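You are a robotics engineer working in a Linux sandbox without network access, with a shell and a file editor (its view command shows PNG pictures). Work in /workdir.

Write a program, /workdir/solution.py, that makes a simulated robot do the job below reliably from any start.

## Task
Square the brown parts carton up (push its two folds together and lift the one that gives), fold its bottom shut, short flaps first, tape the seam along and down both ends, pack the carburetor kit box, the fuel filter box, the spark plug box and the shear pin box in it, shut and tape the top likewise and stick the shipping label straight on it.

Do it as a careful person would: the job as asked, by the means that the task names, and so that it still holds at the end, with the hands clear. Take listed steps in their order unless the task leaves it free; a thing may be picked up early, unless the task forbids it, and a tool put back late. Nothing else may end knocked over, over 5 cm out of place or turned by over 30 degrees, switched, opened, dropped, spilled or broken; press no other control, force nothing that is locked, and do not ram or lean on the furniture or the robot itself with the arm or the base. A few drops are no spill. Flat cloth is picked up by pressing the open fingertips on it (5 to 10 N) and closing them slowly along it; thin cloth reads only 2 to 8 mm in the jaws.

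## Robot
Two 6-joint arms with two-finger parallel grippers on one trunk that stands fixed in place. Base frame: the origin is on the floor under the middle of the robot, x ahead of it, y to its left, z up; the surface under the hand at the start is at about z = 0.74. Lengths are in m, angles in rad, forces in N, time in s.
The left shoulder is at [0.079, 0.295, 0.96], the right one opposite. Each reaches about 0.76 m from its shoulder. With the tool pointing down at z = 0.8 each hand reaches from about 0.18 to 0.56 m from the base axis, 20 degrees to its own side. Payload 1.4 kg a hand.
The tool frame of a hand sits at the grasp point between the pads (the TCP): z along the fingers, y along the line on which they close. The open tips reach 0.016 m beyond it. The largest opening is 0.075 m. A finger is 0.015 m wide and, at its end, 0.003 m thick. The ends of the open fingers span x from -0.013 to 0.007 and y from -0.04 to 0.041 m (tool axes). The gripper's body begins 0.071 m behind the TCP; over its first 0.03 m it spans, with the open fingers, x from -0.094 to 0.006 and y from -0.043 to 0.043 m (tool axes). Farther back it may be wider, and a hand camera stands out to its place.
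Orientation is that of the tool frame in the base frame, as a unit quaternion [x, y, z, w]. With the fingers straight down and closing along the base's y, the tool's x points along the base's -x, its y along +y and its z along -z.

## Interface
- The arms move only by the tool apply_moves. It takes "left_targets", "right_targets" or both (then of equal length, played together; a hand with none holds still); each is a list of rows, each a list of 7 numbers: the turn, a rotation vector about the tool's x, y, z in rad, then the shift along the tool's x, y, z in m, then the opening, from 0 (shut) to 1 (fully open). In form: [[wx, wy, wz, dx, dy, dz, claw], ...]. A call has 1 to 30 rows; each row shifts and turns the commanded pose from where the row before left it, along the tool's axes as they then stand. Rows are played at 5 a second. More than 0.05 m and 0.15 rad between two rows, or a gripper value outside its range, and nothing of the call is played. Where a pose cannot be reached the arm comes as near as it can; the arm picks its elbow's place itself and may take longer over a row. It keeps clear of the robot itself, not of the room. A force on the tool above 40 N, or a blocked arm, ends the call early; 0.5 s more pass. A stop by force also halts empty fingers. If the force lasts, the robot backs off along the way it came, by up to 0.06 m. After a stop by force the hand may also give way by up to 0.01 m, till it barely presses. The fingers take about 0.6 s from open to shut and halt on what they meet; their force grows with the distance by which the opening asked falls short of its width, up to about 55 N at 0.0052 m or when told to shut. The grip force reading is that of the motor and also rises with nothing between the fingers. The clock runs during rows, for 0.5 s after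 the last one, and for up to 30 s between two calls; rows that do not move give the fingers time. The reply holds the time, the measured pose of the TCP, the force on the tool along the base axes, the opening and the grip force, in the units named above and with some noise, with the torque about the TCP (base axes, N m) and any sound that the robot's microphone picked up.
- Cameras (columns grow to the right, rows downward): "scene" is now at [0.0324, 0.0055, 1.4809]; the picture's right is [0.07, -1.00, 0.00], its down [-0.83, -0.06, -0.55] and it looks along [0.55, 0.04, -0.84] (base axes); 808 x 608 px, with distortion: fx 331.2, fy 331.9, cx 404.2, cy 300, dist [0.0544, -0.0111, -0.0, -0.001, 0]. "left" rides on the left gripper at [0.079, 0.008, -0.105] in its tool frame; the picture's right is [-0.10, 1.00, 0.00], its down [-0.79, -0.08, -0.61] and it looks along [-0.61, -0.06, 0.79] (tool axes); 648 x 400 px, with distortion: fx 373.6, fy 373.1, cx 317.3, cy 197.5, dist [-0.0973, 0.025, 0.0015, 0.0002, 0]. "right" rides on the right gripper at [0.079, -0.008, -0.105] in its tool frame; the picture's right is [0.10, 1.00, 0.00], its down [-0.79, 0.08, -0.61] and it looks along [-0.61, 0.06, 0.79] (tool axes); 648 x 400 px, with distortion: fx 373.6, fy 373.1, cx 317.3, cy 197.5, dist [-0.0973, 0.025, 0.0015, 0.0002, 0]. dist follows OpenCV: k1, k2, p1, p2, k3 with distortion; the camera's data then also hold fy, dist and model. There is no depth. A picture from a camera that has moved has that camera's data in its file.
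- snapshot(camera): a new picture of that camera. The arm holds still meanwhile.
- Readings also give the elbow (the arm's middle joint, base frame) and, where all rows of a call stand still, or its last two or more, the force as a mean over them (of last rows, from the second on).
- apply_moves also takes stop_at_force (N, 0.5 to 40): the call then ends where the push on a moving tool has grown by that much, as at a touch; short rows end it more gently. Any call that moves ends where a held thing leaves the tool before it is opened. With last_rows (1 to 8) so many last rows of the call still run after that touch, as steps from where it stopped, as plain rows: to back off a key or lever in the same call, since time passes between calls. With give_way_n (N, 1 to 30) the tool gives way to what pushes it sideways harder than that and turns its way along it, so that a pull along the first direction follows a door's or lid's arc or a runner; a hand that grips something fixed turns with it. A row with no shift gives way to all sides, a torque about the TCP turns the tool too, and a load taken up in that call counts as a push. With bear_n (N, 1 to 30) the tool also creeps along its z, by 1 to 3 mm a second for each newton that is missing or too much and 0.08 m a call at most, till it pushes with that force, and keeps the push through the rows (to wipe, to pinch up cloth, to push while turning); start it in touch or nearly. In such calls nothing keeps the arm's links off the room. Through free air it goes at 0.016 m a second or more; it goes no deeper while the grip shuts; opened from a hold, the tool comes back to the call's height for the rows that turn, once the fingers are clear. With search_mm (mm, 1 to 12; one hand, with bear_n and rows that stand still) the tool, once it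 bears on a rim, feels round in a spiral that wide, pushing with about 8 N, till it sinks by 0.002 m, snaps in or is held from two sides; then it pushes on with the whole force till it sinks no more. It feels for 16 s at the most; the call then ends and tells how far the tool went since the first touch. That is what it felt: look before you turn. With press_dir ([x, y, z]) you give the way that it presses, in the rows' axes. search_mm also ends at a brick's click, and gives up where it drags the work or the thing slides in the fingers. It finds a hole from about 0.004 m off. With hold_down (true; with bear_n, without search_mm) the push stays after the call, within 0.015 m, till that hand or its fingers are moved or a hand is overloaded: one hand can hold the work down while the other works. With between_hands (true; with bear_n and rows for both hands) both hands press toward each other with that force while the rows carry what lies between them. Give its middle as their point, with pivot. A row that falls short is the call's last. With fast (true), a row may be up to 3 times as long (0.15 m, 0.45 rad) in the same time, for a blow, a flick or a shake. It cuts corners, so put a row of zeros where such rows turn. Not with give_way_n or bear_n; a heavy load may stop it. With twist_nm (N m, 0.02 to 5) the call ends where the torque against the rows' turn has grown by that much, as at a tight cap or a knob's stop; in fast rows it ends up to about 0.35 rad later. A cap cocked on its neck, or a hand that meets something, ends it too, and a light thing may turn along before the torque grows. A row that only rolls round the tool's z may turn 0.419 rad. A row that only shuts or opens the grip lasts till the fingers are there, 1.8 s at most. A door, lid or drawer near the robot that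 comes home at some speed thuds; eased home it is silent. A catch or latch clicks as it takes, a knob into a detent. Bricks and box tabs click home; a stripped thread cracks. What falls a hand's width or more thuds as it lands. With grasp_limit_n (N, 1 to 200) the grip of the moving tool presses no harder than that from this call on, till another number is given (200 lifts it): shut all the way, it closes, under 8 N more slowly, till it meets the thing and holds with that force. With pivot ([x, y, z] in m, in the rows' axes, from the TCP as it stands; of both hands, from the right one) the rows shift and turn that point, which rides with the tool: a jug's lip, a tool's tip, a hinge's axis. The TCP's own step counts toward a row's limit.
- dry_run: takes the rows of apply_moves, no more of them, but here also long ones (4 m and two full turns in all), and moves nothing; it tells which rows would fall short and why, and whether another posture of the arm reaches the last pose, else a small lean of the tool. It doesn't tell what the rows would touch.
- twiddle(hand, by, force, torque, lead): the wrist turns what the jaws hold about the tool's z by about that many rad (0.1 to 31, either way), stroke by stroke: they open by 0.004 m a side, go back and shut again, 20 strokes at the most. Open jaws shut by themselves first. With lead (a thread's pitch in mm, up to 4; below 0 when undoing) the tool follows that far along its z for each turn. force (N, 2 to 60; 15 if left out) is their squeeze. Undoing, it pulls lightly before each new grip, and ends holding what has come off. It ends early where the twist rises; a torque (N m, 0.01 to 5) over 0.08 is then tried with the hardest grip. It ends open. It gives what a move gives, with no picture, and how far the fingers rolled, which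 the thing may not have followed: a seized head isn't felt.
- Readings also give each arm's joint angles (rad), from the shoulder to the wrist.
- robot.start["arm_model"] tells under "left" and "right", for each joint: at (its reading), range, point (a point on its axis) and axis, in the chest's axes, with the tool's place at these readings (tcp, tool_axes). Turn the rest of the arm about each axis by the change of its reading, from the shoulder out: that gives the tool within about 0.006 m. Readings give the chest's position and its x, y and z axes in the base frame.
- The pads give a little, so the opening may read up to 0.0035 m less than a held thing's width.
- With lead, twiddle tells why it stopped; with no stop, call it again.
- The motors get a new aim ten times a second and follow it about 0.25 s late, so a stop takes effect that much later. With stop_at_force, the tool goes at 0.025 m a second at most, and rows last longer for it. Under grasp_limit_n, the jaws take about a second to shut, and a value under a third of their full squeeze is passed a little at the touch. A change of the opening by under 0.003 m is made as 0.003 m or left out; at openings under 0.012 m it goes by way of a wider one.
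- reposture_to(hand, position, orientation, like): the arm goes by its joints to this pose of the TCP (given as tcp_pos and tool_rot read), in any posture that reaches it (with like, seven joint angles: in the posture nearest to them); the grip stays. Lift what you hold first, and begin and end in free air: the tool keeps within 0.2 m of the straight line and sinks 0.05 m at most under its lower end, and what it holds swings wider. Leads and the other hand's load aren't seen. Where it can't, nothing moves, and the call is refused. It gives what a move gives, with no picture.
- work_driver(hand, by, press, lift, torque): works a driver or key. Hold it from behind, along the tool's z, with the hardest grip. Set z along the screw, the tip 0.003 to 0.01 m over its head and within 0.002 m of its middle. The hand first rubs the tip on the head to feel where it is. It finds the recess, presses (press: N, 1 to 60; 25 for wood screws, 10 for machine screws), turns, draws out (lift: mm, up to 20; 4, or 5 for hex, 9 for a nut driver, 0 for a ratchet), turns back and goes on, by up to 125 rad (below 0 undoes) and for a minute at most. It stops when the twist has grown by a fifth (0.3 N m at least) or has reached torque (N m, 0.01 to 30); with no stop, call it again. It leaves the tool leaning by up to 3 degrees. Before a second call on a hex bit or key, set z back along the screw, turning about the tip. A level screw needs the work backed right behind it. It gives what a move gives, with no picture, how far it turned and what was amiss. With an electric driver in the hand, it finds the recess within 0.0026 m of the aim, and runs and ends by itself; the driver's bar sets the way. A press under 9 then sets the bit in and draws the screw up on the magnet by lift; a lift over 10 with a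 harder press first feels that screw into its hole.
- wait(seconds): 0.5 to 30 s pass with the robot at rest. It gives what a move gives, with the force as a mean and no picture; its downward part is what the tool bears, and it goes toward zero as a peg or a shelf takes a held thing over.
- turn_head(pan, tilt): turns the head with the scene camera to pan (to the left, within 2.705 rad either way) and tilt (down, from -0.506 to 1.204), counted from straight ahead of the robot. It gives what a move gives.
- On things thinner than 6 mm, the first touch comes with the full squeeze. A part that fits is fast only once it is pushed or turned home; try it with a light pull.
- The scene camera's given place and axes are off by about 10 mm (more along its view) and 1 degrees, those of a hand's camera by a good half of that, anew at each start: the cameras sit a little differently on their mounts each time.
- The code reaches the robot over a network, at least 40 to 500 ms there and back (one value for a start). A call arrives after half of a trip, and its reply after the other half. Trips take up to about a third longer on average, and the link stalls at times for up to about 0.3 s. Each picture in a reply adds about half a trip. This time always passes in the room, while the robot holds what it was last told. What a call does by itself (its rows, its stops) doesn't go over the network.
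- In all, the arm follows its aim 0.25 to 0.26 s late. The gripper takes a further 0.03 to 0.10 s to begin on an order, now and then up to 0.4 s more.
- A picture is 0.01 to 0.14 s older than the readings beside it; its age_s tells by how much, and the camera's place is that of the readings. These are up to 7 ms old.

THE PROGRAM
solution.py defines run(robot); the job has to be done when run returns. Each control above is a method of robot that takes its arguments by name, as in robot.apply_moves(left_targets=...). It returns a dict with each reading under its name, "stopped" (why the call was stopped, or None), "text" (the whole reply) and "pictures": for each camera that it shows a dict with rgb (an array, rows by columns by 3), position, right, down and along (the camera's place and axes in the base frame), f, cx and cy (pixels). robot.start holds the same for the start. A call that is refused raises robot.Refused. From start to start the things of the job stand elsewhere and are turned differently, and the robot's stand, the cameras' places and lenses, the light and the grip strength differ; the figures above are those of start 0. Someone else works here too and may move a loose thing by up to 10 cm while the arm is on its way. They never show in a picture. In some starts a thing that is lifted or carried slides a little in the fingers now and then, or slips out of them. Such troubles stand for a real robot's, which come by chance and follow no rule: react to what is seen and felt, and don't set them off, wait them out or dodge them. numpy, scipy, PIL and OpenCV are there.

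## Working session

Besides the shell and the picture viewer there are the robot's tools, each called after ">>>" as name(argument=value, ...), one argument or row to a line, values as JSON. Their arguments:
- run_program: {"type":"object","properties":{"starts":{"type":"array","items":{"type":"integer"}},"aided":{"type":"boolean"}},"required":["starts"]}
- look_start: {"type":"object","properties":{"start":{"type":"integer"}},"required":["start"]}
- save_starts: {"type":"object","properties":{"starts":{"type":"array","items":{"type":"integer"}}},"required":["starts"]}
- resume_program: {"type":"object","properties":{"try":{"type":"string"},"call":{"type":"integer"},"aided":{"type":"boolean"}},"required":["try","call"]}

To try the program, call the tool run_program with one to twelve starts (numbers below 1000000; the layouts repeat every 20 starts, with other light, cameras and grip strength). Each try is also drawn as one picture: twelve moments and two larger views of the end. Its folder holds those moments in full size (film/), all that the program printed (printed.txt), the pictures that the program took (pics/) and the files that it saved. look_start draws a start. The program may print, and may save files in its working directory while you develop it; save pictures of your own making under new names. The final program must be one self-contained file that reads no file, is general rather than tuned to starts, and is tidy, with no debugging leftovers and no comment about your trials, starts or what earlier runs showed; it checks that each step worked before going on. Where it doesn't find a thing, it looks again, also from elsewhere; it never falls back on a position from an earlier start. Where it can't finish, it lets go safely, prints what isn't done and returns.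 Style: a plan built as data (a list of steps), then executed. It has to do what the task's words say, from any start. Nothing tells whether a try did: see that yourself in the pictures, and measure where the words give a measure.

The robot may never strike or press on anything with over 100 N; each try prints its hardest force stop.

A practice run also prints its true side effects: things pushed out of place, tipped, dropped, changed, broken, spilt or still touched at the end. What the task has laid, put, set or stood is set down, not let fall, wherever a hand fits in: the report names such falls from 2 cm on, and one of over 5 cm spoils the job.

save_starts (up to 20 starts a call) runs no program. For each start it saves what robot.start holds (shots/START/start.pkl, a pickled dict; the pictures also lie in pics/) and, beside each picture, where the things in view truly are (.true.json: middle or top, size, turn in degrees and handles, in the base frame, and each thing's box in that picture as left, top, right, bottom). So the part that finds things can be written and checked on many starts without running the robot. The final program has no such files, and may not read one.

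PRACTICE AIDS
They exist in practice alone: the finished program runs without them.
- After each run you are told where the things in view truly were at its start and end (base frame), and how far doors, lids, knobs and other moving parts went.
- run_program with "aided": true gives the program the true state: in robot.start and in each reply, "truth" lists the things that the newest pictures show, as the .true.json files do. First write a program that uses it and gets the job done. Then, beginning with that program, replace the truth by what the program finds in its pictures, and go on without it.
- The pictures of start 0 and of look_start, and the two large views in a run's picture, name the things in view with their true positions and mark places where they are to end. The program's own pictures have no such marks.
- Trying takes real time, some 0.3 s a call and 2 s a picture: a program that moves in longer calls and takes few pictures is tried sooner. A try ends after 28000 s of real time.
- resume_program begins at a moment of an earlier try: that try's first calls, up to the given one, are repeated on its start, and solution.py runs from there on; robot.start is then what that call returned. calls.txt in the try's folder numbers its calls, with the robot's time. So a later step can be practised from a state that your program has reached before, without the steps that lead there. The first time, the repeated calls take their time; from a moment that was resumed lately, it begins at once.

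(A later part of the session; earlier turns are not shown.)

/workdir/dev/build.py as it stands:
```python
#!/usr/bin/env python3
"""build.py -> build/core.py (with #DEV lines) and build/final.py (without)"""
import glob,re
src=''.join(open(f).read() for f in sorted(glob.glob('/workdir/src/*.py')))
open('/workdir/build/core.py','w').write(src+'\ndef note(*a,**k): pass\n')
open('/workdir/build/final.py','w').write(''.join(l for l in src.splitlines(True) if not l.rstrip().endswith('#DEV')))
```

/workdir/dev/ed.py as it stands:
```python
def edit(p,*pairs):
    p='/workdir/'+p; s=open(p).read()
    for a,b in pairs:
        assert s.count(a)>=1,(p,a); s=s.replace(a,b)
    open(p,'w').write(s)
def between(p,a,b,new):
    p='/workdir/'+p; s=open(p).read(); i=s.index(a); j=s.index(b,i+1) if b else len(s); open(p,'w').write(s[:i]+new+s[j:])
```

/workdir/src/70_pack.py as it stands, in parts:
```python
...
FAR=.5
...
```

```bash
cd /workdir; ls; wc -l src/*.py; cat solution.py | head -30; cat src/70_pack.py
```

```text
__pycache__
build
dev
keep
pics
runs
shots
solution.py
src
start0
   153 src/10_geometry.py
   205 src/20_arm.py
   180 src/30_camera.py
   182 src/40_body.py
   463 src/50_things.py
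   140 src/60_job.py
   241 src/62_square.py
   194 src/64_flaps.py
   286 src/66_tape.py
    88 src/68_turn.py
   253 src/70_pack.py
   168 src/72_label.py
   109 src/90_plan.py
  2662 total
import sys; sys.path.insert(0,'/workdir/dev'); import harness
def run(robot): harness.run(robot)
# ---------------------------------------------------------------------------------------------
# The boxes
# ---------------------------------------------------------------------------------------------

@dataclass
class BoxGrip:
    """A grip across a box: the fingertips' distance from its middle, the hand's tilt and its depth."""
    along: float
    tilt: float
    depth: float = .013

    def tip(self, box):
        return vec(self.along, 0, box.measures[2] / 2 - self.depth)

    def goal(self, box, middle, axes, grip=0):
        return Goal(middle + axes @ self.tip(box), axes @ tool(0, self.tilt), grip)

    def lying(self, box, rise=0., grip=0):
        return self.goal(box, box.block().middle + Z * rise, spin(Z, box.bearing), grip)

    def backed(self, box, distance):
        """The open hand on its way in along its own axis, which keeps the box in its camera's view."""
        goal = self.lying(box, 0, 1)
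        return goal.shifted(-goal.turn[:, 2] * distance)

    def load(self, box):
        length, width, height = box.measures
        balls = np.concatenate([ball_row(vec(height - length, side, 0) / 2, vec(length - height, side, 0) / 2,
                                         height / 2, 4) for side in (height - width, width - height)])
        return Load(np.c_[(balls[:, :3] - self.tip(box)) @ tool(0, self.tilt) + TIP, balls[:, 3]])


@dataclass
class Slot:
    """A box's place on the carton's floor: its middle along the seam, and its inner side across."""
    along: float
    across: float
    hold: BoxGrip
    lean: float


# The hand only fits into the middle of the carton, so it holds each box by an end, and leans.
SLOTS = [Slot(-.046, .010, BoxGrip(.038, 3), 14), Slot(-.050, -.014, BoxGrip(.030, 3), -11),
         Slot(.048, -.010, BoxGrip(-.034, 12), -14), Slot(.050, .013, BoxGrip(-.025, 16), 12)]


FAR=.5
BESIDE_CARTON = upright(vec(.46, .145), -40, .1, .11, .04)     # kept free, to bring far boxes within easy reach
ANY_GRIPS = [[BoxGrip(along, tilt, .018) for along in (0, -.025, .025)] for tilt in (0, 10, 20, 30, 40, 45, 50)]


def work_edge(job):
    """The left edge of the part of the table on which the carton is handled. It gives way to the label's feeder."""
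    return max(np.arange(.235, .316, .01), key=lambda edge: min(
        -.025, upright(vec(.4, edge - .235), 0, .42, .47, .01).floor_gap(job.label.feeder())))


def out_of_way(box, edge):
    """How far a box lies to the left of the work area. Beyond its far left corner counts as just outside."""
    x, y, _ = box.block().corners().T
    return max(y.min() - edge, min(-.015, ((x + y).min() - edge - .46) * .7))


def grip_ease(job, box, hold, lying):
    blocks = [block.grown(-.009) if block.half.min() > .01 else block for block in job.blocks(box)]
    goals = hold.lying(lying, 0, 1), hold.lying(lying, .04, 1), hold.backed(lying, .04)
    return min(.25, *(job.body.left.comfort(goal, blocks) for goal in goals))


def grip_merit(choice):
    ease, hold, bearing = choice
    return ease - .001 * hold.tilt - abs(hold.along) - 1e-4 * abs(bearing)


def best_grip(job, box, holds):
    """The easiest of these grips on a box as it lies: its ease, the grip and the box's bearing."""
    turns = [replace(box, bearing=nearest(box.bearing + flip, 0)) for flip in (0, 180)]
    return max(((grip_ease(job, box, hold, turned), hold, turned.bearing) for hold in holds for turned in turns),
               key=grip_merit)


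def see_box(body, box, find, trust):
    """Correct a box's place by the left hand's camera, which is less sure along the box than across it."""
    body.wait(.5)
    seen, lengthwise = replace(box), level(box.bearing)
    fit = find(seen, body.look(body.left))
    shift, turn = seen.place - box.place, nearest(seen.bearing - box.bearing, 0, 180)
    note('box', shift, float(turn), fit and (round(fit.cover * 100), round(fit.seen * 100)), DEV.box_error(seen))  #DEV
    if not fit or size(shift) > .027 or abs(turn) > 15:
        raise Trouble(f'the {box.name} is not where it was')
    box.place = box.place + shift - lengthwise * (shift @ lengthwise) * (1 - trust)
    box.bearing += turn * trust


def check_grip(arm, box):
    if abs(arm.opening - box.measures[1] + .001) > .005:
        raise Trouble(f'the {box.name} is not between the fingers')


def grip_box(job, box, hold, bearing):
    """Look at a box from close by, take it and lift it off the table."""
    body, left = job.body, job.body.left
    box.bearing = bearing
    trust = np.interp(hold.tilt, (15, 45), (1, .2))     # the more the hand tilts, the more level its camera looks
    views = [replace(hold, along=along).backed(box, .075) for along in (-.015, 0, hold.along)]
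    job.travel(left, max(views, key=lambda goal: min(.2, left.comfort(goal))))
    see_box(body, box, Box.find, trust)
    body.go(left, left.ease(hold.backed(box, .055)), hold.backed(box, .035), step=.015)
    see_box(body, box, Box.refine, trust / 2)
    trim = body.creep(left, *[hold.backed(box, distance) for distance in (.032, .024, .014, .006, 0)])
    body.set_grip(left, 0, grasp_limit_n=15)
    check_grip(left, box)
    left.load, left.put_back = hold.load(box), partial(put_box, job, box, hold, replace(box))
    body.go(left, hold.lying(box, .015).shifted(trim), left.ease(hold.lying(box, .05)), step=.012)


def put_box(job, box, hold, spot):
    """Set the held box down on the table."""
    body, left = job.body, job.body.left
    job.travel(left, hold.lying(spot, .05), box)
    trim = body.creep(left, *[hold.lying(spot, rise) for rise in (.025, .012, .004, -.003)])
    body.release(left, 1)
    box.place, box.bearing = spot.place, spot.bearing
    body.go(left, hold.lying(box, .03, 1).shifted(trim), left.ease(hold.lying(box, .08, 1)), step=.015)
    job.park(left)


def free_spots(job, box):
    """Spots for a box, with the room round them: out of the work area or, once the carton stands, in view beside it."""
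    blocks, edge = job.blocks(box), work_edge(job)
    for x, y, bearing in product(np.arange(.3, .7, .025), np.arange(.075, .52, .025), (-45, -20, 0, 30)):
        spot = replace(box, place=vec(x, y, TABLE), bearing=bearing)
        if job.carton:
            room = .025 + job.carton.block().gap(ball_row(spot.place, job.view.place, 0, 40))
        else:
            room = min(.045 + out_of_way(spot, edge), .03 + spot.block().floor_gap(BESIDE_CARTON))
        room = min(room, *(spot.block().floor_gap(block) for block in blocks))
        if room > .02 and job.table.inset(spot.block().corners()) > .015:
            yield spot, room


def plan_move(job, box):
    """The grip, the box's bearing and a free spot, if there is one; at best, it is easy to pack from there."""
    packing, plans = SLOTS[job.boxes.index(box)].hold, []
    spots = [(spot, 4 * room, grip_ease(job, box, packing, spot)) for spot, room in free_spots(job, box)]
    for pick, hold, bearing in sorted((best_grip(job, box, holds) for holds in ANY_GRIPS), key=grip_merit, reverse=True):
        for spot, room, packable in spots:
            ease = min(room, grip_ease(job, box, hold, spot))
            second_best = packable / 5 if job.carton else FAR * (spot.place[:2].sum() - 1)
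            merit = 3 * min(pick, ease, .1) + max(min(ease, packable), second_best) - .1 * size(spot.place - box.place)
            if min(pick, ease) > -.02:
                plans.append((merit, hold, bearing, spot))
        if any(merit > .42 for merit, *_ in plans):
            break
    return max(plans, key=lambda plan: plan[0], default=[None] * 4)[1:]


def move_box(job, box, worthwhile=lambda spot: True):
    """Move a box to a better spot; tells whether there is one."""
    hold, bearing, spot = plan_move(job, box)
    note('move', box.name, spot and (hold.along, hold.tilt, spot.place, spot.bearing))  #DEV
    if spot is None or not worthwhile(spot):
        return False
    grip_box(job, box, hold, bearing)
    check_grip(job.body.left, box)
    put_box(job, box, hold, spot)
    job.find(box)
    return True


def clear_work_area(job):
    """Move the boxes out of the work area, to where the carton neither meets nor hides them."""
    edge = work_edge(job)
    for box in sorted(job.boxes, key=lambda box: -box.place[1]):
        job.find(box)
        was = out_of_way(box, edge)
        if was < 0 and not move_box(job, box, lambda spot: out_of_way(spot, edge) > was + .005) and was < -.035:
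            raise Trouble(f'there is no room for the {box.name}')


def spread_near_flap(job):
    """Bend the near flap outward, out of the way of the hand's camera. The right hand holds the far one."""
    body, carton = job.body, keep_in_place(job)
    left, right = body.arms
    fold = Fold(left, carton.point(-.107, 0, -.008), -carton.along, {0: (carton.bearing, 20, 0)}, 1, .048)
    pinch = Goal(carton.point(.107, 0, .035), tool(carton.bearing + 90, 35), .8)
    job.travel(left, fold.beside(-.035, .11, 0))
    job.travel(right, pinch.shifted(Z * .08))
    body.move({left: [fold.beside(-.035, .045, 0)], right: [pinch]}, step=.015)
    body.set_grip(right, 0, grasp_limit_n=200)
    right.put_back = partial(body.release, right, pinch.grip)
    if not .0012 < right.opening < .009:
        raise Trouble('the far flap is not between the fingers')
    body.go(left, fold.goal(-5, 2 * fold.inward), step=.012)
    turn_flaps(body, [fold], 60, right.here(push=-3 * Z))
    body.wait(4)
    body.look()  #DEV
    body.move({left: [fold.goal(30), fold.beside(0, .06, 0), fold.beside(0, .11, 0)], right: [right.here()]}, step=.02)
    right.put_back()
    body.go(right, pinch.shifted(Z * .08), step=.02)
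    job.park()
    if job.see_carton([-35, 0, 0, 0]).flaps[0] > -25:
        raise Trouble('the near flap does not stay out of the way')


def seen_packed(job, box):
    """Whether the head's last picture shows the box through the carton's mouth."""
    mouth = upright(job.carton.place, job.carton.bearing, Carton.LENGTH, Carton.WIDTH, 0, TABLE + Carton.HEIGHT)
    box.packed = (covered(job.view, [mouth]) & (box.evidence(job.view) > 0)).sum() > 200
    return box.packed


def pack(job, number):
    """Set a box down in its slot in the carton."""
    body, left, box, slot = job.body, job.body.left, job.boxes[number], SLOTS[number]
    carton = keep_in_place(job)
    if seen_packed(job, box):
        return
    job.find(box)
    for wanted in (.14, .1, .05):
        if best_grip(job, box, [slot.hold])[0] < wanted:
            move_box(job, box)
    _, hold, bearing = best_grip(job, box, [slot.hold])
    grip_box(job, box, hold, bearing)
    _, width, height = box.measures
    side = math.copysign(1, slot.across)

    def held(rise, grip=0):
        free = np.clip((rise - .045) / .05, 0, 1)
        axes = spin(Z, carton.bearing) @ spin(X, slot.lean * (1 - free))
        edge = carton.point(slot.along * (1 - .2 * free), slot.across * (1 - free) - side * width / 2 * free, 0)
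        middle = at_height(edge, TABLE + 2 * Carton.BOARD + rise) + axes @ vec(0, side * width, height) / 2
        return left.ease(hold.goal(box, middle, axes, grip), .1)

    job.travel(left, held(.24), box)
    check_grip(left, box)
    body.go(left, *[held(rise) for rise in (.19, .16, .13, .1)], step=.02)
    trim = body.creep(left, *[held(rise) for rise in (.075, .055, .04, .025, .01, -.002)])
    body.look(left)  #DEV
    note('down', left.point() - held(0).place, DEV.box_in_hand(left, box))  #DEV
    loose = (width + .008) / WIDEST
    body.release(left, loose)
    box.packed = True
    body.go(left, held(.02, loose).shifted(trim), *[held(rise, loose) for rise in (.045, .07, .1, .13)], step=.015)
    body.look(left)  #DEV
    body.go(left, *[held(rise, loose) for rise in (.16, .19, .23)])
    job.park(left)
    job.see_carton()
    note('packed', DEV.packed(job))  #DEV
    if not seen_packed(job, box):
        raise Trouble(f'the {box.name} is not in the carton')
```

```bash
cd /workdir; cat src/60_job.py src/90_plan.py; cat dev/boxsim.py
```

```text
# ---------------------------------------------------------------------------------------------
# The scene
# ---------------------------------------------------------------------------------------------

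PARK = {side: Goal(vec(.26, side * .5, 1.03), tool(side * 30, 25), 1) for side in (1, -1)}
SURVEY = [(.24, -.26, .92, 80, 65, 95), (.48, -.28, .97, 50, 15, -50), (.41, -.12, .94, 10, 60, -110),
          (.38, -.36, .94, 10, 70, -20), (.37, -.17, .92, 10, 70, 15), (.28, .10, .91, 15, 70, 55),
          (.42, -.04, .95, -35, 70, -60), (.49, -.01, 1.04, 85, 60, 85)]
LOOKOUTS = [(0, 1.), (-.5, 1.15), (.5, 1.15), (-.9, 1.15), (.9, 1.15)]      # the head's pan and tilt
UNSEEN = [upright(vec(.55, 0), 0, .6, 1.4, .09), upright(vec(.75, 0), 0, .3, 1.4, .4)]
POSES = {'working': (vec(.41, -.04, TABLE), -26), 'turning': (vec(.42, 0, TABLE), 0), 'labelling': (vec(.44, .04, TABLE), 10)}


class Job:
    """What is known about the things on the table."""

    def __init__(self, body):
        self.body = body
        self.flat, self.carton = FlatCarton(), None
        self.gun, self.label, self.boxes = Gun(), Label(), boxes()
        self.gun_home = self.gun_spot = self.label_grip = self.leaflet = self.table = self.view = None
        self.poses = POSES          # the carton's places and bearings
        self.clutter = False        # the brown pixels of the leaflet, as the head sees it
        self.flaps_begun = False    # after a failed attempt, the short flaps are creased one by one
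        self.doubted = NOTHING      # where a thing seemed to have been moved; found there again, it was not

    def blocks(self, *without):
        """Blocks that fill the things which a hand must keep clear of."""
        things = [self.carton or self.flat, self.gun, *(box for box in self.boxes if not box.packed)]
        blocks = [thing.block() for thing in things if thing.place is not None and thing not in without]
        if self.label.place is not None and self.label not in without:
            blocks += [self.label.feeder(), self.label.block()]
        return blocks + [self.leaflet or UNSEEN[1]]

    def travel(self, arm, goal, *without):
        self.body.travel(arm, goal, self.blocks(*without))

    def park(self, *arms):
        for arm in arms or self.body.arms:
            if size(arm.point() - PARK[arm.side].place) > .02:
                holds_label = arm is self.body.right and self.label_grip
                self.travel(arm, replace(PARK[arm.side], grip=0 if holds_label else 1))
            self.body.reset_aim(arm)

    def find(self, *things):
        """Find things with the head's camera; if need be, to the sides and past a stretched arm."""
        body, missing = self.body, list(things)
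        for attempt, (pan, tilt) in enumerate(LOOKOUTS):
            if attempt:
                body.call('turn_head', pan=pan, tilt=tilt)
            if abs(pan) > .5:
                arm = body.left if pan > 0 else body.right
                self.travel(arm, Goal(vec(.56, arm.side * .27, 1.1), tool(0, 70)))
            view = self.view = body.look()
            if abs(pan) > .5:
                self.park(arm)
            for thing in list(missing):
                fit = thing.find(view, [self.gun.block()] if thing in self.boxes and self.gun.place is not None else [])
                note('find', thing.name, fit and (thing.place, float(thing.bearing), round(fit.quality * 100), round(fit.seen * 100)))  #DEV
                if fit:
                    missing.remove(thing)
            if not missing:
                break
        if attempt:
            body.call('turn_head', pan=0, tilt=1.)
        if missing:
            raise Trouble(f'the {missing[0].name} is not to be seen')

    def confirm(self, thing):
        """Look past the waiting hands whether a thing that was just found still shows where it did."""
        views = self.view, self.body.look()
        near = covered(views[1], [thing.block().grown(.06)]) & ~hidden(views[0]) & ~hidden(views[1])
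        before, now = map(thing.evidence, views)
        changed = sum((near & (a > .5) & ~binary_dilation(b > -.5, iterations=3)).sum()
                      for a, b in ((before, now), (now, before)))
        note('confirm', thing.name, int(changed))  #DEV
        if changed > 350 and size(thing.place - self.doubted) > .005:
            self.doubted = thing.place
            raise Trouble(f'the {thing.name} has been moved')

    def see_carton(self, flaps=None, blocks=()):
        """Find the standing carton, whose flaps should be at these angles and which the blocks partly hide."""
        carton = self.carton
        if flaps is not None:
            carton.flaps = np.array(flaps, float)
        self.view = self.body.look()
        fit = carton.find(self.view, blocks if self.body.right.load else [self.gun.block(), *blocks], self.clutter)
        note('carton', carton.place[:2], float(carton.bearing), float(carton.shear), carton.flaps, round(fit.quality * 100), DEV.carton_error(carton))  #DEV
        if fit.quality < .85:
            raise Trouble('the carton does not stand as it should')
        return carton


def fitted_poses(table, label, right):
    """The carton's poses, moved sideways till it is well on the table and the gun and hand clear the label's feeder."""
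    def shifted(name, room, turn=0):
        place, bearing = POSES[name]
        poses = [(place + Y * shift, bearing + turn * shift) for shift in np.arange(-.04, .061, .01)]
        return max(poses, key=lambda pose: min(.03, room(*pose)) - .05 * size(pose[0] - place)
                   + min(.03, table.inset(upright(*pose, .25, .16, 0).corners())))

    def gun_room(place, bearing):
        zones = upright(place, bearing, .24, .17, .1), upright(place + level(bearing) * .13, bearing, .1, .07, .1)
        return min(zone.floor_gap(label.feeder()) for zone in zones)

    def hand_room(height, pitch, place, bearing):
        hand = arm_balls(right.side, palm(right, at_height(place, height), bearing, pitch).joints(right.side), WIDEST)
        return min(label.feeder().gap(hand), label.block().gap(hand)) - .005

    return {'working': shifted('working', gun_room, 80), 'turning': shifted('turning', partial(hand_room, .8, -17)),
            'labelling': shifted('labelling', partial(hand_room, .82, 16))}


def survey(job):
    """Look round with all cameras, calibrate them and the arms, and find everything."""
    body, views = job.body, []
    for arm in body.arms:
        body.travel(arm, PARK[arm.side], UNSEEN)
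    for pan, tilt in ((.4, .9), (-.4, .9), (0, .7), (0, 1.)):
        body.call('turn_head', pan=pan, tilt=tilt)
        views.append(body.look())
    for arm in body.arms:
        for x, y, z, bearing, tilt, roll in SURVEY:
            flip = -arm.side
            body.travel(arm, Goal(vec(x, flip * y, z), tool(flip * bearing, tilt, flip * roll)), UNSEEN)
            body.wait(.5)
            views.append(body.look(arm))
        body.travel(arm, PARK[arm.side], UNSEEN)
    calibration = Calibration(views)
    body.calibrate(calibration.result())
    job.leaflet = find_leaflet(calibration.points[calibration.sure_marks()])
    job.find(job.gun, job.flat, job.label, *job.boxes)
    view, flat = body.look(), job.flat.block()
    brown = (tinted(view, BROWN) > 0) & ~hidden(view, [flat.grown(.015)])
    job.table = find_table(view, [block.grown(.01) for block in job.blocks()[:-1]])
    note('table', job.table.middle - job.table.axes[:, 0] * .375, heading(job.table.axes[:, 0]))  #DEV
    job.poses = fitted_poses(job.table, job.label, body.right)
    job.clutter = binary_dilation(brown & hidden(view, [job.leaflet or UNSEEN[1]]))


# ---------------------------------------------------------------------------------------------
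# The plan
# ---------------------------------------------------------------------------------------------

@dataclass
class Step:
    """After trouble in a step, the job is taken up again `back` steps earlier."""
    what: str
    do: callable
    arguments: tuple = ()
    back: int = 0


def shutting(end, *bends):
    return [Step(f'fold the short {end} flaps', fold_short_flaps, (bends,)),
            Step(f'fold the long {end} flaps', fold_long_flaps, back=1)]


def taping(end):
    return [Step(f'turn the tape gun round for the {end}', turn_gun),
            Step(f'take the tape gun for the {end}', take_gun, back=1),
            Step(f'tape the {end}', tape, back=2),
            Step('lay the tape gun down', put_gun),
            Step(f'check the {end} tape', check_tape, back=4)]


PLAN = [
    Step('look round', survey),
    Step('move the boxes out of the way', clear_work_area),
    Step('raise a flap of the flat carton', raise_flap),
    Step('take the carton by that flap', pinch_flap, back=1),
    Step('square the carton', unfold, back=2),
    Step('stand it bottom up', stand_up, back=3),
    *shutting('bottom', 140, 140),
    *taping('bottom'),
    Step('bring the carton to the middle', shift_carton, ('turning',)),
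    Step('tip it on its end', quarter_turn, (1,)),
    Step('tip it upright', quarter_turn, (2,)),
    Step('bring it back for packing', shift_carton, ('working',)),
    Step('spread the near top flap', spread_near_flap),
    *[Step(f'pack the {box.name}', pack, (number,)) for number, box in enumerate(boxes())],
    *shutting('top', 128, 138),
    *taping('top'),
    Step('put the tape gun back', return_gun),
    Step('turn the carton for the label', shift_carton, ('labelling',)),
    Step('take the label', take_label),
    Step('lay the label on the carton', lay_label, back=1),
    Step('press the label on', press_label),
]
ATTEMPTS = 4


def withdraw(job, arm):
    """Stop pushing and lift a hand off the work."""
    if arm.load and arm.opening < .01:
        arm.load = arm.put_back = None
    here = arm.here()
    lifted = [arm.ease(here.shifted(Z * rise), .1) for rise in (.03, .08)]
    job.body.go(arm, here, *[goal for goal in lifted if leeway(goal.joints(arm.side)) > 0], step=.02)
    job.body.reset_aim(arm)


def set_aside(job, arm):
    if arm.put_back:
        arm.put_back()
    job.park(arm)


def let_go(job):
    """Set down what the hands hold and take them out of the way; tells whether that worked."""
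    for _ in range(ATTEMPTS):
        troubles = []
        for action in (withdraw, set_aside):
            for arm in sorted(job.body.arms, key=lambda arm: bool(arm.put_back)):
                try:
                    action(job, arm)
                except Trouble as trouble:
                    troubles.append(trouble)
                    print(f'While letting go: {trouble}.')
        if not troubles:
            return True
    return False


def carry_out(job, number, troubles):
    """Do a step; returns the number of the next one, or None if the job cannot go on."""
    step = PLAN[number]
    try:
        step.do(job, *step.arguments)
        return number + 1
    except Trouble as trouble:
        print(f'Trying to {step.what}: {trouble}.')
        DEV.trouble(trouble)  #DEV
    troubles[number] += 1
    if let_go(job) and troubles[number] < ATTEMPTS:
        return number - step.back
    if job.label_grip:
        job.body.right.put_back = partial(return_label, job)
        let_go(job)
    print('Not done:', '; '.join(step.what for step in PLAN[number:]) + '.')
    return None


def run(robot):
    job, troubles, number = Job(Body(robot)), Counter(), 0
    while number is not None and number < len(PLAN):
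        number = carry_out(job, number, troubles)
    if number is not None:
        print('The carton is packed, taped and labelled.')
"""offline box logistics: boxsim.py layouts trials"""
import sys,glob,pickle,time,copy; sys.path[:0]=['/workdir/dev']
import harness as H, numpy as np
C=H.C; C.note=lambda *a:None
def job_for(L):
    fs=sorted(f for f in glob.glob('/workdir/runs/*_start*/ck01_*.pkl') if int(f.split('/')[-2].split('start')[1])%20==L)
    for f in sorted(fs,key=lambda f:(f.split("/")[-2],-int(f.split("_")[-1][:-4])))[::-1]:
        try:
            j=pickle.load(open(f,'rb'))[0]
            if j.table is not None: j.old=j.poses; j.poses=C.fitted_poses(j.table,j.label,j.body.right); return j
        except Exception as e: pass
if __name__=='__main__':
  for L in eval(sys.argv[1]):
    j0=job_for(L)
    if j0 is None: print(L,'none'); continue
    for t in range(int(sys.argv[2])):
        j=copy.deepcopy(j0); rng=np.random.default_rng(t); out=[]; t0=time.time()
        if t:
            for _ in range(50):
                b=j.boxes[rng.integers(4)]; s=C.replace(b,place=b.place+C.level(rng.uniform(0,360))*rng.uniform(.05,.1))
                if j.table.inset(s.block().corners())>0 and min(s.block().floor_gap(x) for x in j.blocks(b))>.01: b.place=s.place; break
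        j.find=lambda *a:None; j.view=C.Goal(C.vec(.03,0,1.48),None)
        def grip(job,box,hold,bearing):
            box.bearing=bearing; out.append(f'{box.name[:2]}:t{hold.tilt}e{C.grip_ease(job,box,hold,box)*100:.0f}')
        def put(job,box,hold,spot):
            out[-1]+=f'>{spot.place[0]*100:.0f},{spot.place[1]*100:.0f}'; box.place,box.bearing=spot.place,spot.bearing
        C.grip_box,C.put_box,C.check_grip=grip,put,lambda *a:None
        try:
            C.clear_work_area(j); out.append('|'); j.carton=C.Carton(*j.poses['working'],np.array([-35.,0,0,0]),2)
            for b,s in zip(j.boxes,C.SLOTS):
                for wanted in (.14,.1,.05):
                    if C.best_grip(j,b,[s.hold])[0]<wanted: C.move_box(j,b)
                out.append(f'P{C.best_grip(j,b,[s.hold])[0]*100:.0f}'); b.packed=True
        except C.Trouble as e: out.append('FAIL '+str(e))
        print(L,t,*out,f'{time.time()-t0:.0f}s',flush=True)
```

```bash
cd /workdir; dev/py <<'E'
from ed import *
edit('src/70_pack.py',("FAR=.5\n",""),("second_best = packable / 5 if job.carton else FAR * (spot.place[:2].sum() - 1)","second_best = packable / 5 if job.carton else (spot.place[:2].sum() - 1) / 2"))
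E
python3 dev/build.py; (timeout 3000 python3 dev/boxsim.py "[0,1,2,3,4,5,7,8,9,10,11,12,13,14,15,16,17,18,19]" 3 > /tmp/boxsim.txt 2>&1 &); cat src/66_tape.py src/72_label.py
```

```text
# ---------------------------------------------------------------------------------------------
# The tape gun
# ---------------------------------------------------------------------------------------------

@dataclass
class GunGrip:
    """A grip on the gun's handle: the fingertips' place and the hand's axes, in the gun's axes."""
    tip: np.ndarray
    turn: np.ndarray

    def own(self, point):
        """A point of the gun in the tool frame."""
        return (point - self.tip) @ self.turn + TIP

    def goal(self, roller, axes, grip=0, **more):
        return Goal(roller, axes @ self.turn, grip, at=self.own(Gun.ROLLER), **more)

    def lying(self, gun, rise=0., grip=0, **more):
        return self.goal(gun.point(Gun.ROLLER + Z * rise), spin(Z, gun.bearing), grip, **more)

    def ease(self, arm, gun, blocks=()):
        return min(arm.comfort(self.lying(gun, rise, 1), blocks) for rise in (0, .07))

    def load(self):
        balls = np.r_[ball_row(-.05 * X, .05 * X, .016, 5), ball_row(vec(.18, -.02, 0), Gun.ROLLER, .024, 3),
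                      [[*(Gun.ROLL + .03 * level(angle)), .028] for angle in range(0, 360, 60)]]
        return Load(np.c_[self.own(balls[:, :3]), balls[:, 3]], Gun.WEIGHT, self.own(Gun.BALANCE))


# The gun can be reached as it lies only with the first grip, and can tape only with the second.
TURNING_GRIP = GunGrip(vec(0, 0, -.022), tool(0, 0))
TAPING_GRIP = GunGrip(vec(.05, 0, -.022), tool(0, 8, 180))


def grip_gun(job, hold):
    """Take the gun by its handle and lift it off the table."""
    body, gun = job.body, job.gun
    right = body.right
    job.find(gun)
    job.travel(right, hold.lying(gun, .07, 1))
    job.confirm(gun)
    body.go(right, hold.lying(gun, .03, 1))
    body.go(right, hold.lying(gun, 0, 1), step=.012)
    body.set_grip(right, 0, grasp_limit_n=200)
    if not .015 < right.opening < .027:
        raise Trouble('the handle of the tape gun is not between the fingers')
    right.load, right.put_back = hold.load(), partial(lay_gun, job, hold, replace(gun))
    job.gun_home = job.gun_home or replace(gun)
    body.go(right, hold.lying(gun, .01), hold.lying(gun, .045), right.ease(hold.lying(gun, .11)), step=.015)
    note('gun', DEV.gun_error(right, hold))  #DEV


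def lay_gun(job, hold, spot):
    """Lay the gun down at a spot and take the hand away."""
    body, right = job.body, job.body.right
    body.travel(right, hold.lying(spot, .11), job.blocks(job.gun))
    body.go(right, hold.lying(spot, .045), step=.015)
    body.go(right, hold.lying(spot, .01), hold.lying(spot, -.002, bearing_load=False), step=.008)
    here = right.here()
    body.release(right, .8)
    job.gun.place, job.gun.bearing = spot.place, spot.bearing
    body.go(right, here.shifted(Z * .02), right.ease(here.shifted(Z * .09)))
    job.park(right)


def turning_spot(job):
    """A free spot near its own where the gun, turned crosswise, can be taken with either grip."""
    home, right = job.gun_home, job.body.right
    blocks = job.blocks(job.gun) + [upright(job.poses['working'][0], 0, .3, .36, .01)]
    spots = []
    for ahead in np.arange(-.14, .03, .02):
        for aside in np.arange(-.16, .05, .02):
            for bearing in home.bearing + np.arange(-150, -70, 10):
                roll = home.point(Gun.ROLL + vec(ahead, aside, 0))
                spots.append(Gun(roll - spin(Z, bearing) @ Gun.ROLL, bearing))

    def merit(spot):
        room = min(job.table.inset(np.array([spot.place, spot.middle])) - .02,
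                   *(spot.block().floor_gap(block) for block in blocks))
        if room < 0:
            return room - 1
        reach = min(hold.ease(right, spot, blocks) for hold in (TURNING_GRIP, TAPING_GRIP))
        return min(reach, 10 * room, .3) - .3 * size(spot.middle - home.middle)

    return max(spots, key=merit)


def turn_gun(job):
    """Lay the gun so that it can be taken for taping, unless it lies so already."""
    job.find(job.gun)
    if job.gun_spot and TAPING_GRIP.ease(job.body.right, job.gun) > 0:
        return
    grip_gun(job, TURNING_GRIP)
    job.gun_spot = job.gun_spot or turning_spot(job)
    lay_gun(job, TURNING_GRIP, job.gun_spot)


def return_gun(job):
    grip_gun(job, TURNING_GRIP)
    lay_gun(job, TURNING_GRIP, job.gun_home)
    job.find(job.gun)
    if size(job.gun.block().middle - job.gun_home.block().middle) > .032 or abs(
            job.gun.bearing - job.gun_home.bearing) > 15:
        raise Trouble('the tape gun is not back in its place')


class Taping:
    """One run of the gun's roller: up the far end, along the seam and down the near end.

    The roller's place is counted along, across and up from the middle of the carton's upper face.
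    `lean` is how far the handle leans toward the robot. Tape is heard to rip off the roll wherever
    it takes, and to snap where it is cut.
    """
    END, RADIUS = Carton.LENGTH / 2 + Carton.BOARD, .013
    WALL, START, FINISH = END + RADIUS, -.049, -.053

    def __init__(self, job):
        self.job, self.body, self.carton = job, job.body, job.carton
        self.bias = vec(0, -.004, -.011)    # what the roller's place reads too much; the gun settles in the grip
        self.trim = NOTHING                 # added to the commands, to make up for the joints' friction
        self.hold = None                    # the left hand's goal
        self.rips = self.snaps = 0

    def roller(self):
        offset = self.body.right.point(TAPING_GRIP.own(Gun.ROLLER)) - self.carton.point(0, 0, 0)
        return offset @ spin(Z, self.carton.bearing) - self.bias

    def touching(self, axis, value):
        """The roller touches the carton, so along this axis its place is known."""
        self.bias = self.bias + axis * (self.roller() @ axis - value)

    def goal(self, along, up, lean, ahead=0., down=0.):
        carton = self.carton
        return TAPING_GRIP.goal(carton.point(*(self.bias + self.trim + (along, 0, up))),
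                                spin(Z, carton.bearing) @ spin(Y, -lean) @ np.c_[-Z, X, -Y],
                                push=carton.along * ahead - Z * down)

    def roll(self, along, up, lean, ahead=0., down=0., step=.008):
        """Move the roller while it pushes; the left hand pushes back."""
        free = vec(0, 1, down == 0)
        self.trim = self.trim * free
        goals = {self.body.right: [self.goal(along, up, lean, ahead, down)]}
        if self.hold:
            goals[self.body.left] = [replace(self.hold, push=self.hold.push - self.carton.along * ahead * .7)]
        self.body.heard = ''
        self.body.move(goals, step=step)
        self.trim = (self.trim + (vec(0, 0, up) - self.roller()) * free * (0, .7, .5)).clip(-.02, .02)
        self.rips += self.body.heard.count('rip')
        self.snaps += self.body.heard.count('snap')
        note('roller', self.roller(), DEV.true_roller(self), self.trim[1:])  #DEV

    def straddle(self):
        """The open left hand presses both long flaps shut, near the end that is taped last.

        Its fingers then close in toward the seam, where they have more leverage.
        """
        body, carton = self.body, self.carton
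        press = Goal(carton.point(-.07, 0, 0), tool(carton.bearing, 38), 1)
        gaping = Z * .06 * cos(min(90, *carton.flaps[2:]))
        self.job.travel(body.left, press.shifted(Z * .09))
        body.go(body.left, press.shifted(gaping), press.shifted(.4 * gaping, push=-8 * Z),
                press.shifted(.2 * gaping, push=-11 * Z), step=.012)
        for grip in np.linspace(.9, .45, 6):
            centring = (300 * at_height(press.place - body.left.point(), 0)).clip(-2.5, 2.5)
            body.go(body.left, *[replace(press, grip=grip, push=centring - 12 * Z)] * 2, step=.012)
        self.hold = replace(press, grip=grip, push=-12 * Z)
        note('straddle', (body.left.point() - press.place) @ spin(Z, carton.bearing))  #DEV
        seen = replace(carton, flaps=np.full(4, 90.))
        if seen.find(body.look(), clutter=self.job.clutter).quality > .85 and size(seen.place - carton.place) < .022:
            note('shifted', (seen.place - carton.place) @ spin(Z, carton.bearing), float(seen.bearing - carton.bearing))  #DEV
            carton.place, carton.bearing = seen.place, seen.bearing

    def start(self):
        """Bring the roller against the far end, and press till the tape takes there."""
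        self.body.travel(self.body.right, self.goal(self.WALL + .035, .05, 5), self.job.blocks(self.job.gun))
        self.roll(self.WALL + .03, self.START + .008, 2, step=.02)
        for along in np.arange(self.WALL + .005, self.WALL - .07, -.012):
            self.roll(along, self.START, 2)
            if self.roller()[0] - along > .016:
                break
        else:
            raise Trouble('the roller does not meet the far end of the carton')
        for force, rise in zip((7, 7, 7.5, 8, 8.5), np.linspace(.004, .012, 5)):
            self.touching(X, self.WALL)
            self.roll(self.WALL, self.START + rise, 2, -force)
            if self.rips:
                return force
        raise Trouble('the tape does not take on the far end')

    def far_end(self, force):
        self.touching(X, self.WALL)
        up = self.roller()[2]
        while self.roller()[0] > self.WALL - .02:
            up += .01 if up < -.02 else .005
            if up > .045:
                raise Trouble('the roller does not get over the far edge of the carton')
            push = np.interp(self.roller()[2], (-.013, -.005), (force, 3))
            self.roll(self.WALL, up, np.interp(up, (-.03, .03), (2, 10)), -push)
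        if self.rips < 2:
            raise Trouble('the tape does not run up the far end')
        if self.roller()[0] < .07:      # it has sprung so far that the tape would get a gap
            self.roll(.09, self.RADIUS + .01, 10)
        self.roll(min(self.roller()[0], .095), self.RADIUS, 12, 0, 7)
        if abs(self.roller()[2] - self.RADIUS) > .018:
            raise Trouble('the roller is not on top of the carton')
        self.touching(Z, self.RADIUS)
        note('bias', self.bias)  #DEV

    def seam(self):
        body, carton = self.body, self.carton
        for along in (.07, .045, .02):
            if along < self.roller()[0]:
                self.roll(along, self.RADIUS, 13, -1, 7)
        here, self.hold = body.left.here(), None
        body.go(body.left, here, *[here.shifted(spin(Z, carton.bearing) @ step) for step in (
            vec(-.02, 0, .015), vec(-.05, 0, .03), vec(-.06, .05, .05), vec(-.03, .18, .06))], step=.015)
        for along, lean in ((-.01, 14), (-.04, 19), (-.065, 32), (-.085, 48)):
            self.roll(along, self.RADIUS, lean, -1, 7)

    def near_edge(self):
        """The left hand braces the carton while the roller drops over its near edge."""
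        body, carton = self.body, self.carton
        brace = Goal(carton.point(.045, .022, 0), tool(carton.bearing - 42, 29, -30), 0)
        body.go(body.left, body.left.ease(brace.shifted(carton.across * .08 + Z * .07)), brace.shifted(Z * .025))
        self.hold = replace(brace, push=-9 * Z)
        body.go(body.left, brace, self.hold, step=.012)
        self.bias = self.bias - .003 * Y
        self.roll(-.095, self.RADIUS, 48, 0, 6)
        self.touching(Z, self.RADIUS)
        along = self.roller()[0]
        while self.roller()[2] > self.RADIUS - .006 and along > -.17:
            along -= .005
            self.roll(along, self.RADIUS, 48, 0, np.interp(along, (-.118, -.106), (3.5, 6)))
        for _ in range(4):
            self.roll(min(-self.WALL, self.roller()[0]), -.018, 48)
            if self.roller()[2] < -.013:
                return
        raise Trouble('the roller does not get down over the near edge of the carton')

    def near_end(self):
        """Roll down the near end, and bring the blade in to cut the tape."""
        body, rips = self.body, self.rips
        self.roll(-self.WALL, -.018, 48, 3)
        for up in (-.018, -.03, -.042, self.FINISH):
            self.roll(-self.WALL, up, 48, 7)
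        torn, depth = self.snaps, self.roller()[2]
        for lean in (40, 32, 24):
            if self.snaps == torn:
                self.roll(-self.WALL, self.FINISH, lean, 5)
        self.roll(-self.WALL - .03, -.045, 30)
        here, self.hold = body.left.here(), None
        body.go(body.left, here, body.left.ease(here.shifted(self.carton.across * .06 + Z * .06)), step=.02)
        self.job.park(body.left)
        self.roll(-self.WALL - .035, .06, 22, step=.02)
        if torn or self.rips < rips + 2 or depth > -.035:
            raise Trouble('the tape does not run in one piece down the near end')


def take_gun(job):
    keep_in_place(job, 'working', .018, (-3, 8))
    grip_gun(job, TAPING_GRIP)


def tape(job):
    run = Taping(job)
    run.straddle()
    run.far_end(run.start())
    job.body.look()  #DEV
    run.seam()
    job.body.look()  #DEV
    run.near_edge()
    run.near_end()
    job.body.look()  #DEV


def put_gun(job):
    if job.body.right.load:
        lay_gun(job, TAPING_GRIP, job.gun_spot)


def check_tape(job):
    carton = job.see_carton([90] * 4)
    if not carton.shows_tape(job.view, np.linspace(-.085, .085, 10), carton.point(0, 0, -.003)[2]).all():
        raise Trouble('the tape does not run all along the seam')


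# ---------------------------------------------------------------------------------------------
# The label
# ---------------------------------------------------------------------------------------------

LABEL_ASIDE = .031      # the label goes on the left half of the top, as the leaflet shows


@dataclass
class LabelGrip:
    """A pinch on the label's end: the hand's bearing against the label, and the fingertips' place."""
    skew: float
    depth: float = .014
    aside: float = 0.
    droop: float = 14.

    def goal(self, place, bearing, pitch, gap=0.):
        """The label's pinched end, pitched down, has its centre line at this place."""
        axes = spin(Z, bearing) @ spin(Y, pitch)
        return Goal(place + axes[:, 1] * self.aside, axes @ tool(self.skew, 90, -90), gap / WIDEST)

    def shape(self, tip, turn):
        """The strips of the label, as it hangs from the fingers."""
        axes = turn @ tool(self.skew, 90, -90).T
        free, side = Label.LENGTH - self.depth, axes[:, 1] * Label.WIDTH / 2
        steps = [-self.depth * X, *(spin(Y, share * self.droop) @ X * free / 3 for share in (.6, 1, 1.15))]
        line = tip - axes[:, 1] * self.aside + np.r_[[steps[0], NOTHING], np.cumsum(steps[1:], 0)] @ axes.T
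        return [np.array([a - side, a + side, b + side, b - side]) for a, b in zip(line, line[1:])]


def at_label(label, skew, tilt, along, up, gap=0.):
    """The hand with its fingertips so far in from the label's free edge, and so far above it."""
    return Goal(label.place + level(label.bearing) * (along - Label.LENGTH / 2) + Z * up,
                tool(label.bearing + skew, tilt, -90), gap / WIDEST)


def label_approach(job):
    """The bearing against the label and the tilt with which the right hand reaches its end best."""
    blocks = [block.grown(-.008) for block in job.blocks(job.label)[:-1]]

    def merit(way):
        ease = min(job.body.right.comfort(at_label(job.label, *way, along, up, .034), blocks)
                   for along, up in ((.02, 0), (-.01, 0), (.026, .1)))
        return min(ease, .2) - .003 * abs(way[0]) - .002 * abs(way[1] - 50)

    return max(((skew, tilt) for skew in (0, -10, -20, 10, 20) for tilt in (32, 40, 50, 60, 70)), key=merit)


def pinch_label(job, skew, tilt):
    """Pinch the label's overhanging end by its faces."""
    body, label, right = job.body, job.label, job.body.right
    job.travel(right, at_label(label, skew, tilt, -.03, .043, .034).shifted(level(label.bearing - 90) * .02))
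    body.wait(.5)
    seen = replace(label)
    fit = seen.refine(body.look(right), by_size=True)
    note('label', skew, tilt, seen.place - label.place, seen.bearing - label.bearing, round(fit.quality * 100))  #DEV
    if fit.quality < .8 or size(seen.place - label.place) > .035:
        raise Trouble('the label is not where it was')
    label.place = seen.place
    body.creep(right, *[at_label(label, skew, tilt, along, up, .034) for along, up in (
        (-.022, .01), (-.012, .002), (-.004, .002), (.003, .002), (.008, .002), (.012, .002))])
    body.look(right)  #DEV
    job.label_grip = LabelGrip(skew)
    try:
        body.set_grip(right, 0, grasp_limit_n=200)
    except Trouble:
        if right.opening > .004:        # else the label has only jerked the hand as it turned into the fingers' plane
            raise
    body.look(right)  #DEV


def take_label(job):
    """Peel the label off its feeder, unless it has left it already."""
    body, label, right = job.body, job.label, job.body.right
    if label.laid or (job.label_grip and not label.find(body.look())):
        return
    job.find(label)
    skew, tilt = label_approach(job)
    pinch_label(job, skew, tilt)
    body.go(right, *[at_label(label, skew, tilt, along, up) for along, up in (
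        (.017, .02), (.018, .035), (.022, .06), (.022, .1))], step=.008)
    left_behind = replace(label, height=label.place[2]).refine(body.look(right))
    note('left behind', round(left_behind.quality * 100), DEV.label(job) if job.carton else '')  #DEV
    if left_behind.quality > .88:
        job.label_grip = None
        raise Trouble('the label is still on its feeder')
    body.go(right, right.ease(at_label(label, skew, 65, .02, .15)))
    body.reset_aim(right)


def return_label(job):
    """Lay a label that could not be stuck on back on its feeder."""
    body, right, way = job.body, job.body.right, label_approach(job)
    over, down, away = (at_label(job.label, *way, *spot) for spot in ((0, .1), (.012, .003), (-.035, .008, .02)))
    job.travel(right, over)
    body.go(right, down, step=.008)
    body.release(right, away.grip)
    job.label_grip = None
    body.go(right, away, step=.008)


def see_label_grip(job, glare):
    """How the label truly sits in the fingers. The pixels in `glare` are white without it."""
    right, view = job.body.right, job.body.look()
    fit = Fit(view, Label.evidence(view), lambda values: LabelGrip(*values).shape(right.point(), right.turn()),
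              [np.add(astuple(job.label_grip), (turn, 0, 0, 0)) for turn in (-12, 0, 12)],
              (4, .004, .004, 4), hidden(view) | glare)
    grip = LabelGrip(*fit.values)
    note('held', fit.values[[0, 3]], fit.values[1:3], round(fit.quality * 100), round(fit.seen * 100), DEV.label(job))  #DEV
    if fit.quality < .6 or not -.005 < grip.depth < .045 or abs(grip.aside) > .03:
        raise Trouble('the label is not in the fingers')
    job.label_grip = grip


def lay_label(job):
    """Lay the label's free end on the carton, pin it there, and draw the fingers from the other end."""
    body, carton = job.body, job.carton
    left, right = body.arms
    if job.label.laid:
        return

    def held(up, pitch, gap=0., back=0.):
        free = Label.LENGTH - job.label_grip.depth
        along = Label.LENGTH / 2 - math.sqrt(free ** 2 - min(up, .045) ** 2) - back
        return job.label_grip.goal(carton.point(along, LABEL_ASIDE, up - .003), carton.bearing, pitch, gap)

    glare = binary_dilation(Label.evidence(body.look()) > -.3, iterations=2)
    job.travel(right, held(.12, 15))
    for _ in range(2):
        body.go(right, held(.065, 8))
        body.wait(.5)
        see_label_grip(job, glare)
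    trim = body.creep(right, *[held(up, pitch) for up, pitch in ((.058, 12), (.05, 18), (.035, 24))])
    body.go(right, *[held(up, 24).shifted(at_height(trim, 0)) for up in (.025, .015, .007)], step=.006)
    body.look()  #DEV
    pin = Goal(carton.point(.035, LABEL_ASIDE, -.003), tool(carton.bearing - 80, 38), .35)
    job.travel(left, pin.shifted(Z * .05))
    body.go(left, pin.shifted(Z * .01), replace(pin, push=-6 * Z), step=.01)
    out = [held(up, 24, .01, back) for up, back in ((.011, 0), (.011, 0), (.011, 0), (.012, .01), (.015, .025), (.02, .04))]
    away = held(.06, 30, .01, .04).shifted(-carton.across * .06)
    job.label_grip, job.label.laid = None, True
    body.go(right, *out, step=.006)
    body.look(right)  #DEV
    body.go(right, away)
    body.go(left, pin, pin.shifted(Z * .04))
    job.park(right)
    note('laid', DEV.label(job))  #DEV


def press_label(job):
    """Press the label on, strip by strip, and check that it lies straight on the top."""
    body, carton, left = job.body, job.carton, job.body.left
    spots = [Goal(carton.point(along, LABEL_ASIDE, -.003), tool(carton.bearing - 10, 30), grip)
             for grip, way in ((.75, 1), (.25, -1)) for along in np.linspace(.046, -.046, 6) * way]
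    job.travel(left, spots[0].shifted(Z * .04))
    for spot in spots:
        body.go(left, spot.shifted(Z * .012), spot, *[replace(spot, push=-7 * Z)] * 3, spot, spot.shifted(Z * .015),
                step=.015)
    body.go(left, spots[-1].shifted(Z * .05))
    job.park()
    stuck = Label(carton.point(0, LABEL_ASIDE, 0), carton.bearing, carton.point(0, 0, -.003)[2])
    job.see_carton(blocks=[stuck.block().grown(.005)])
    fit = stuck.refine(job.view)
    along, across, _ = np.abs((stuck.place - carton.place) @ spin(Z, carton.bearing))
    note('stuck', float(along), float(across), float(stuck.bearing - carton.bearing), round(fit.quality * 100), DEV.label(job))  #DEV
    if fit.quality < .7 or along > .045 or across > .043 or abs(stuck.bearing - carton.bearing) > 8:
        raise Trouble('the label does not lie straight on the top')
```

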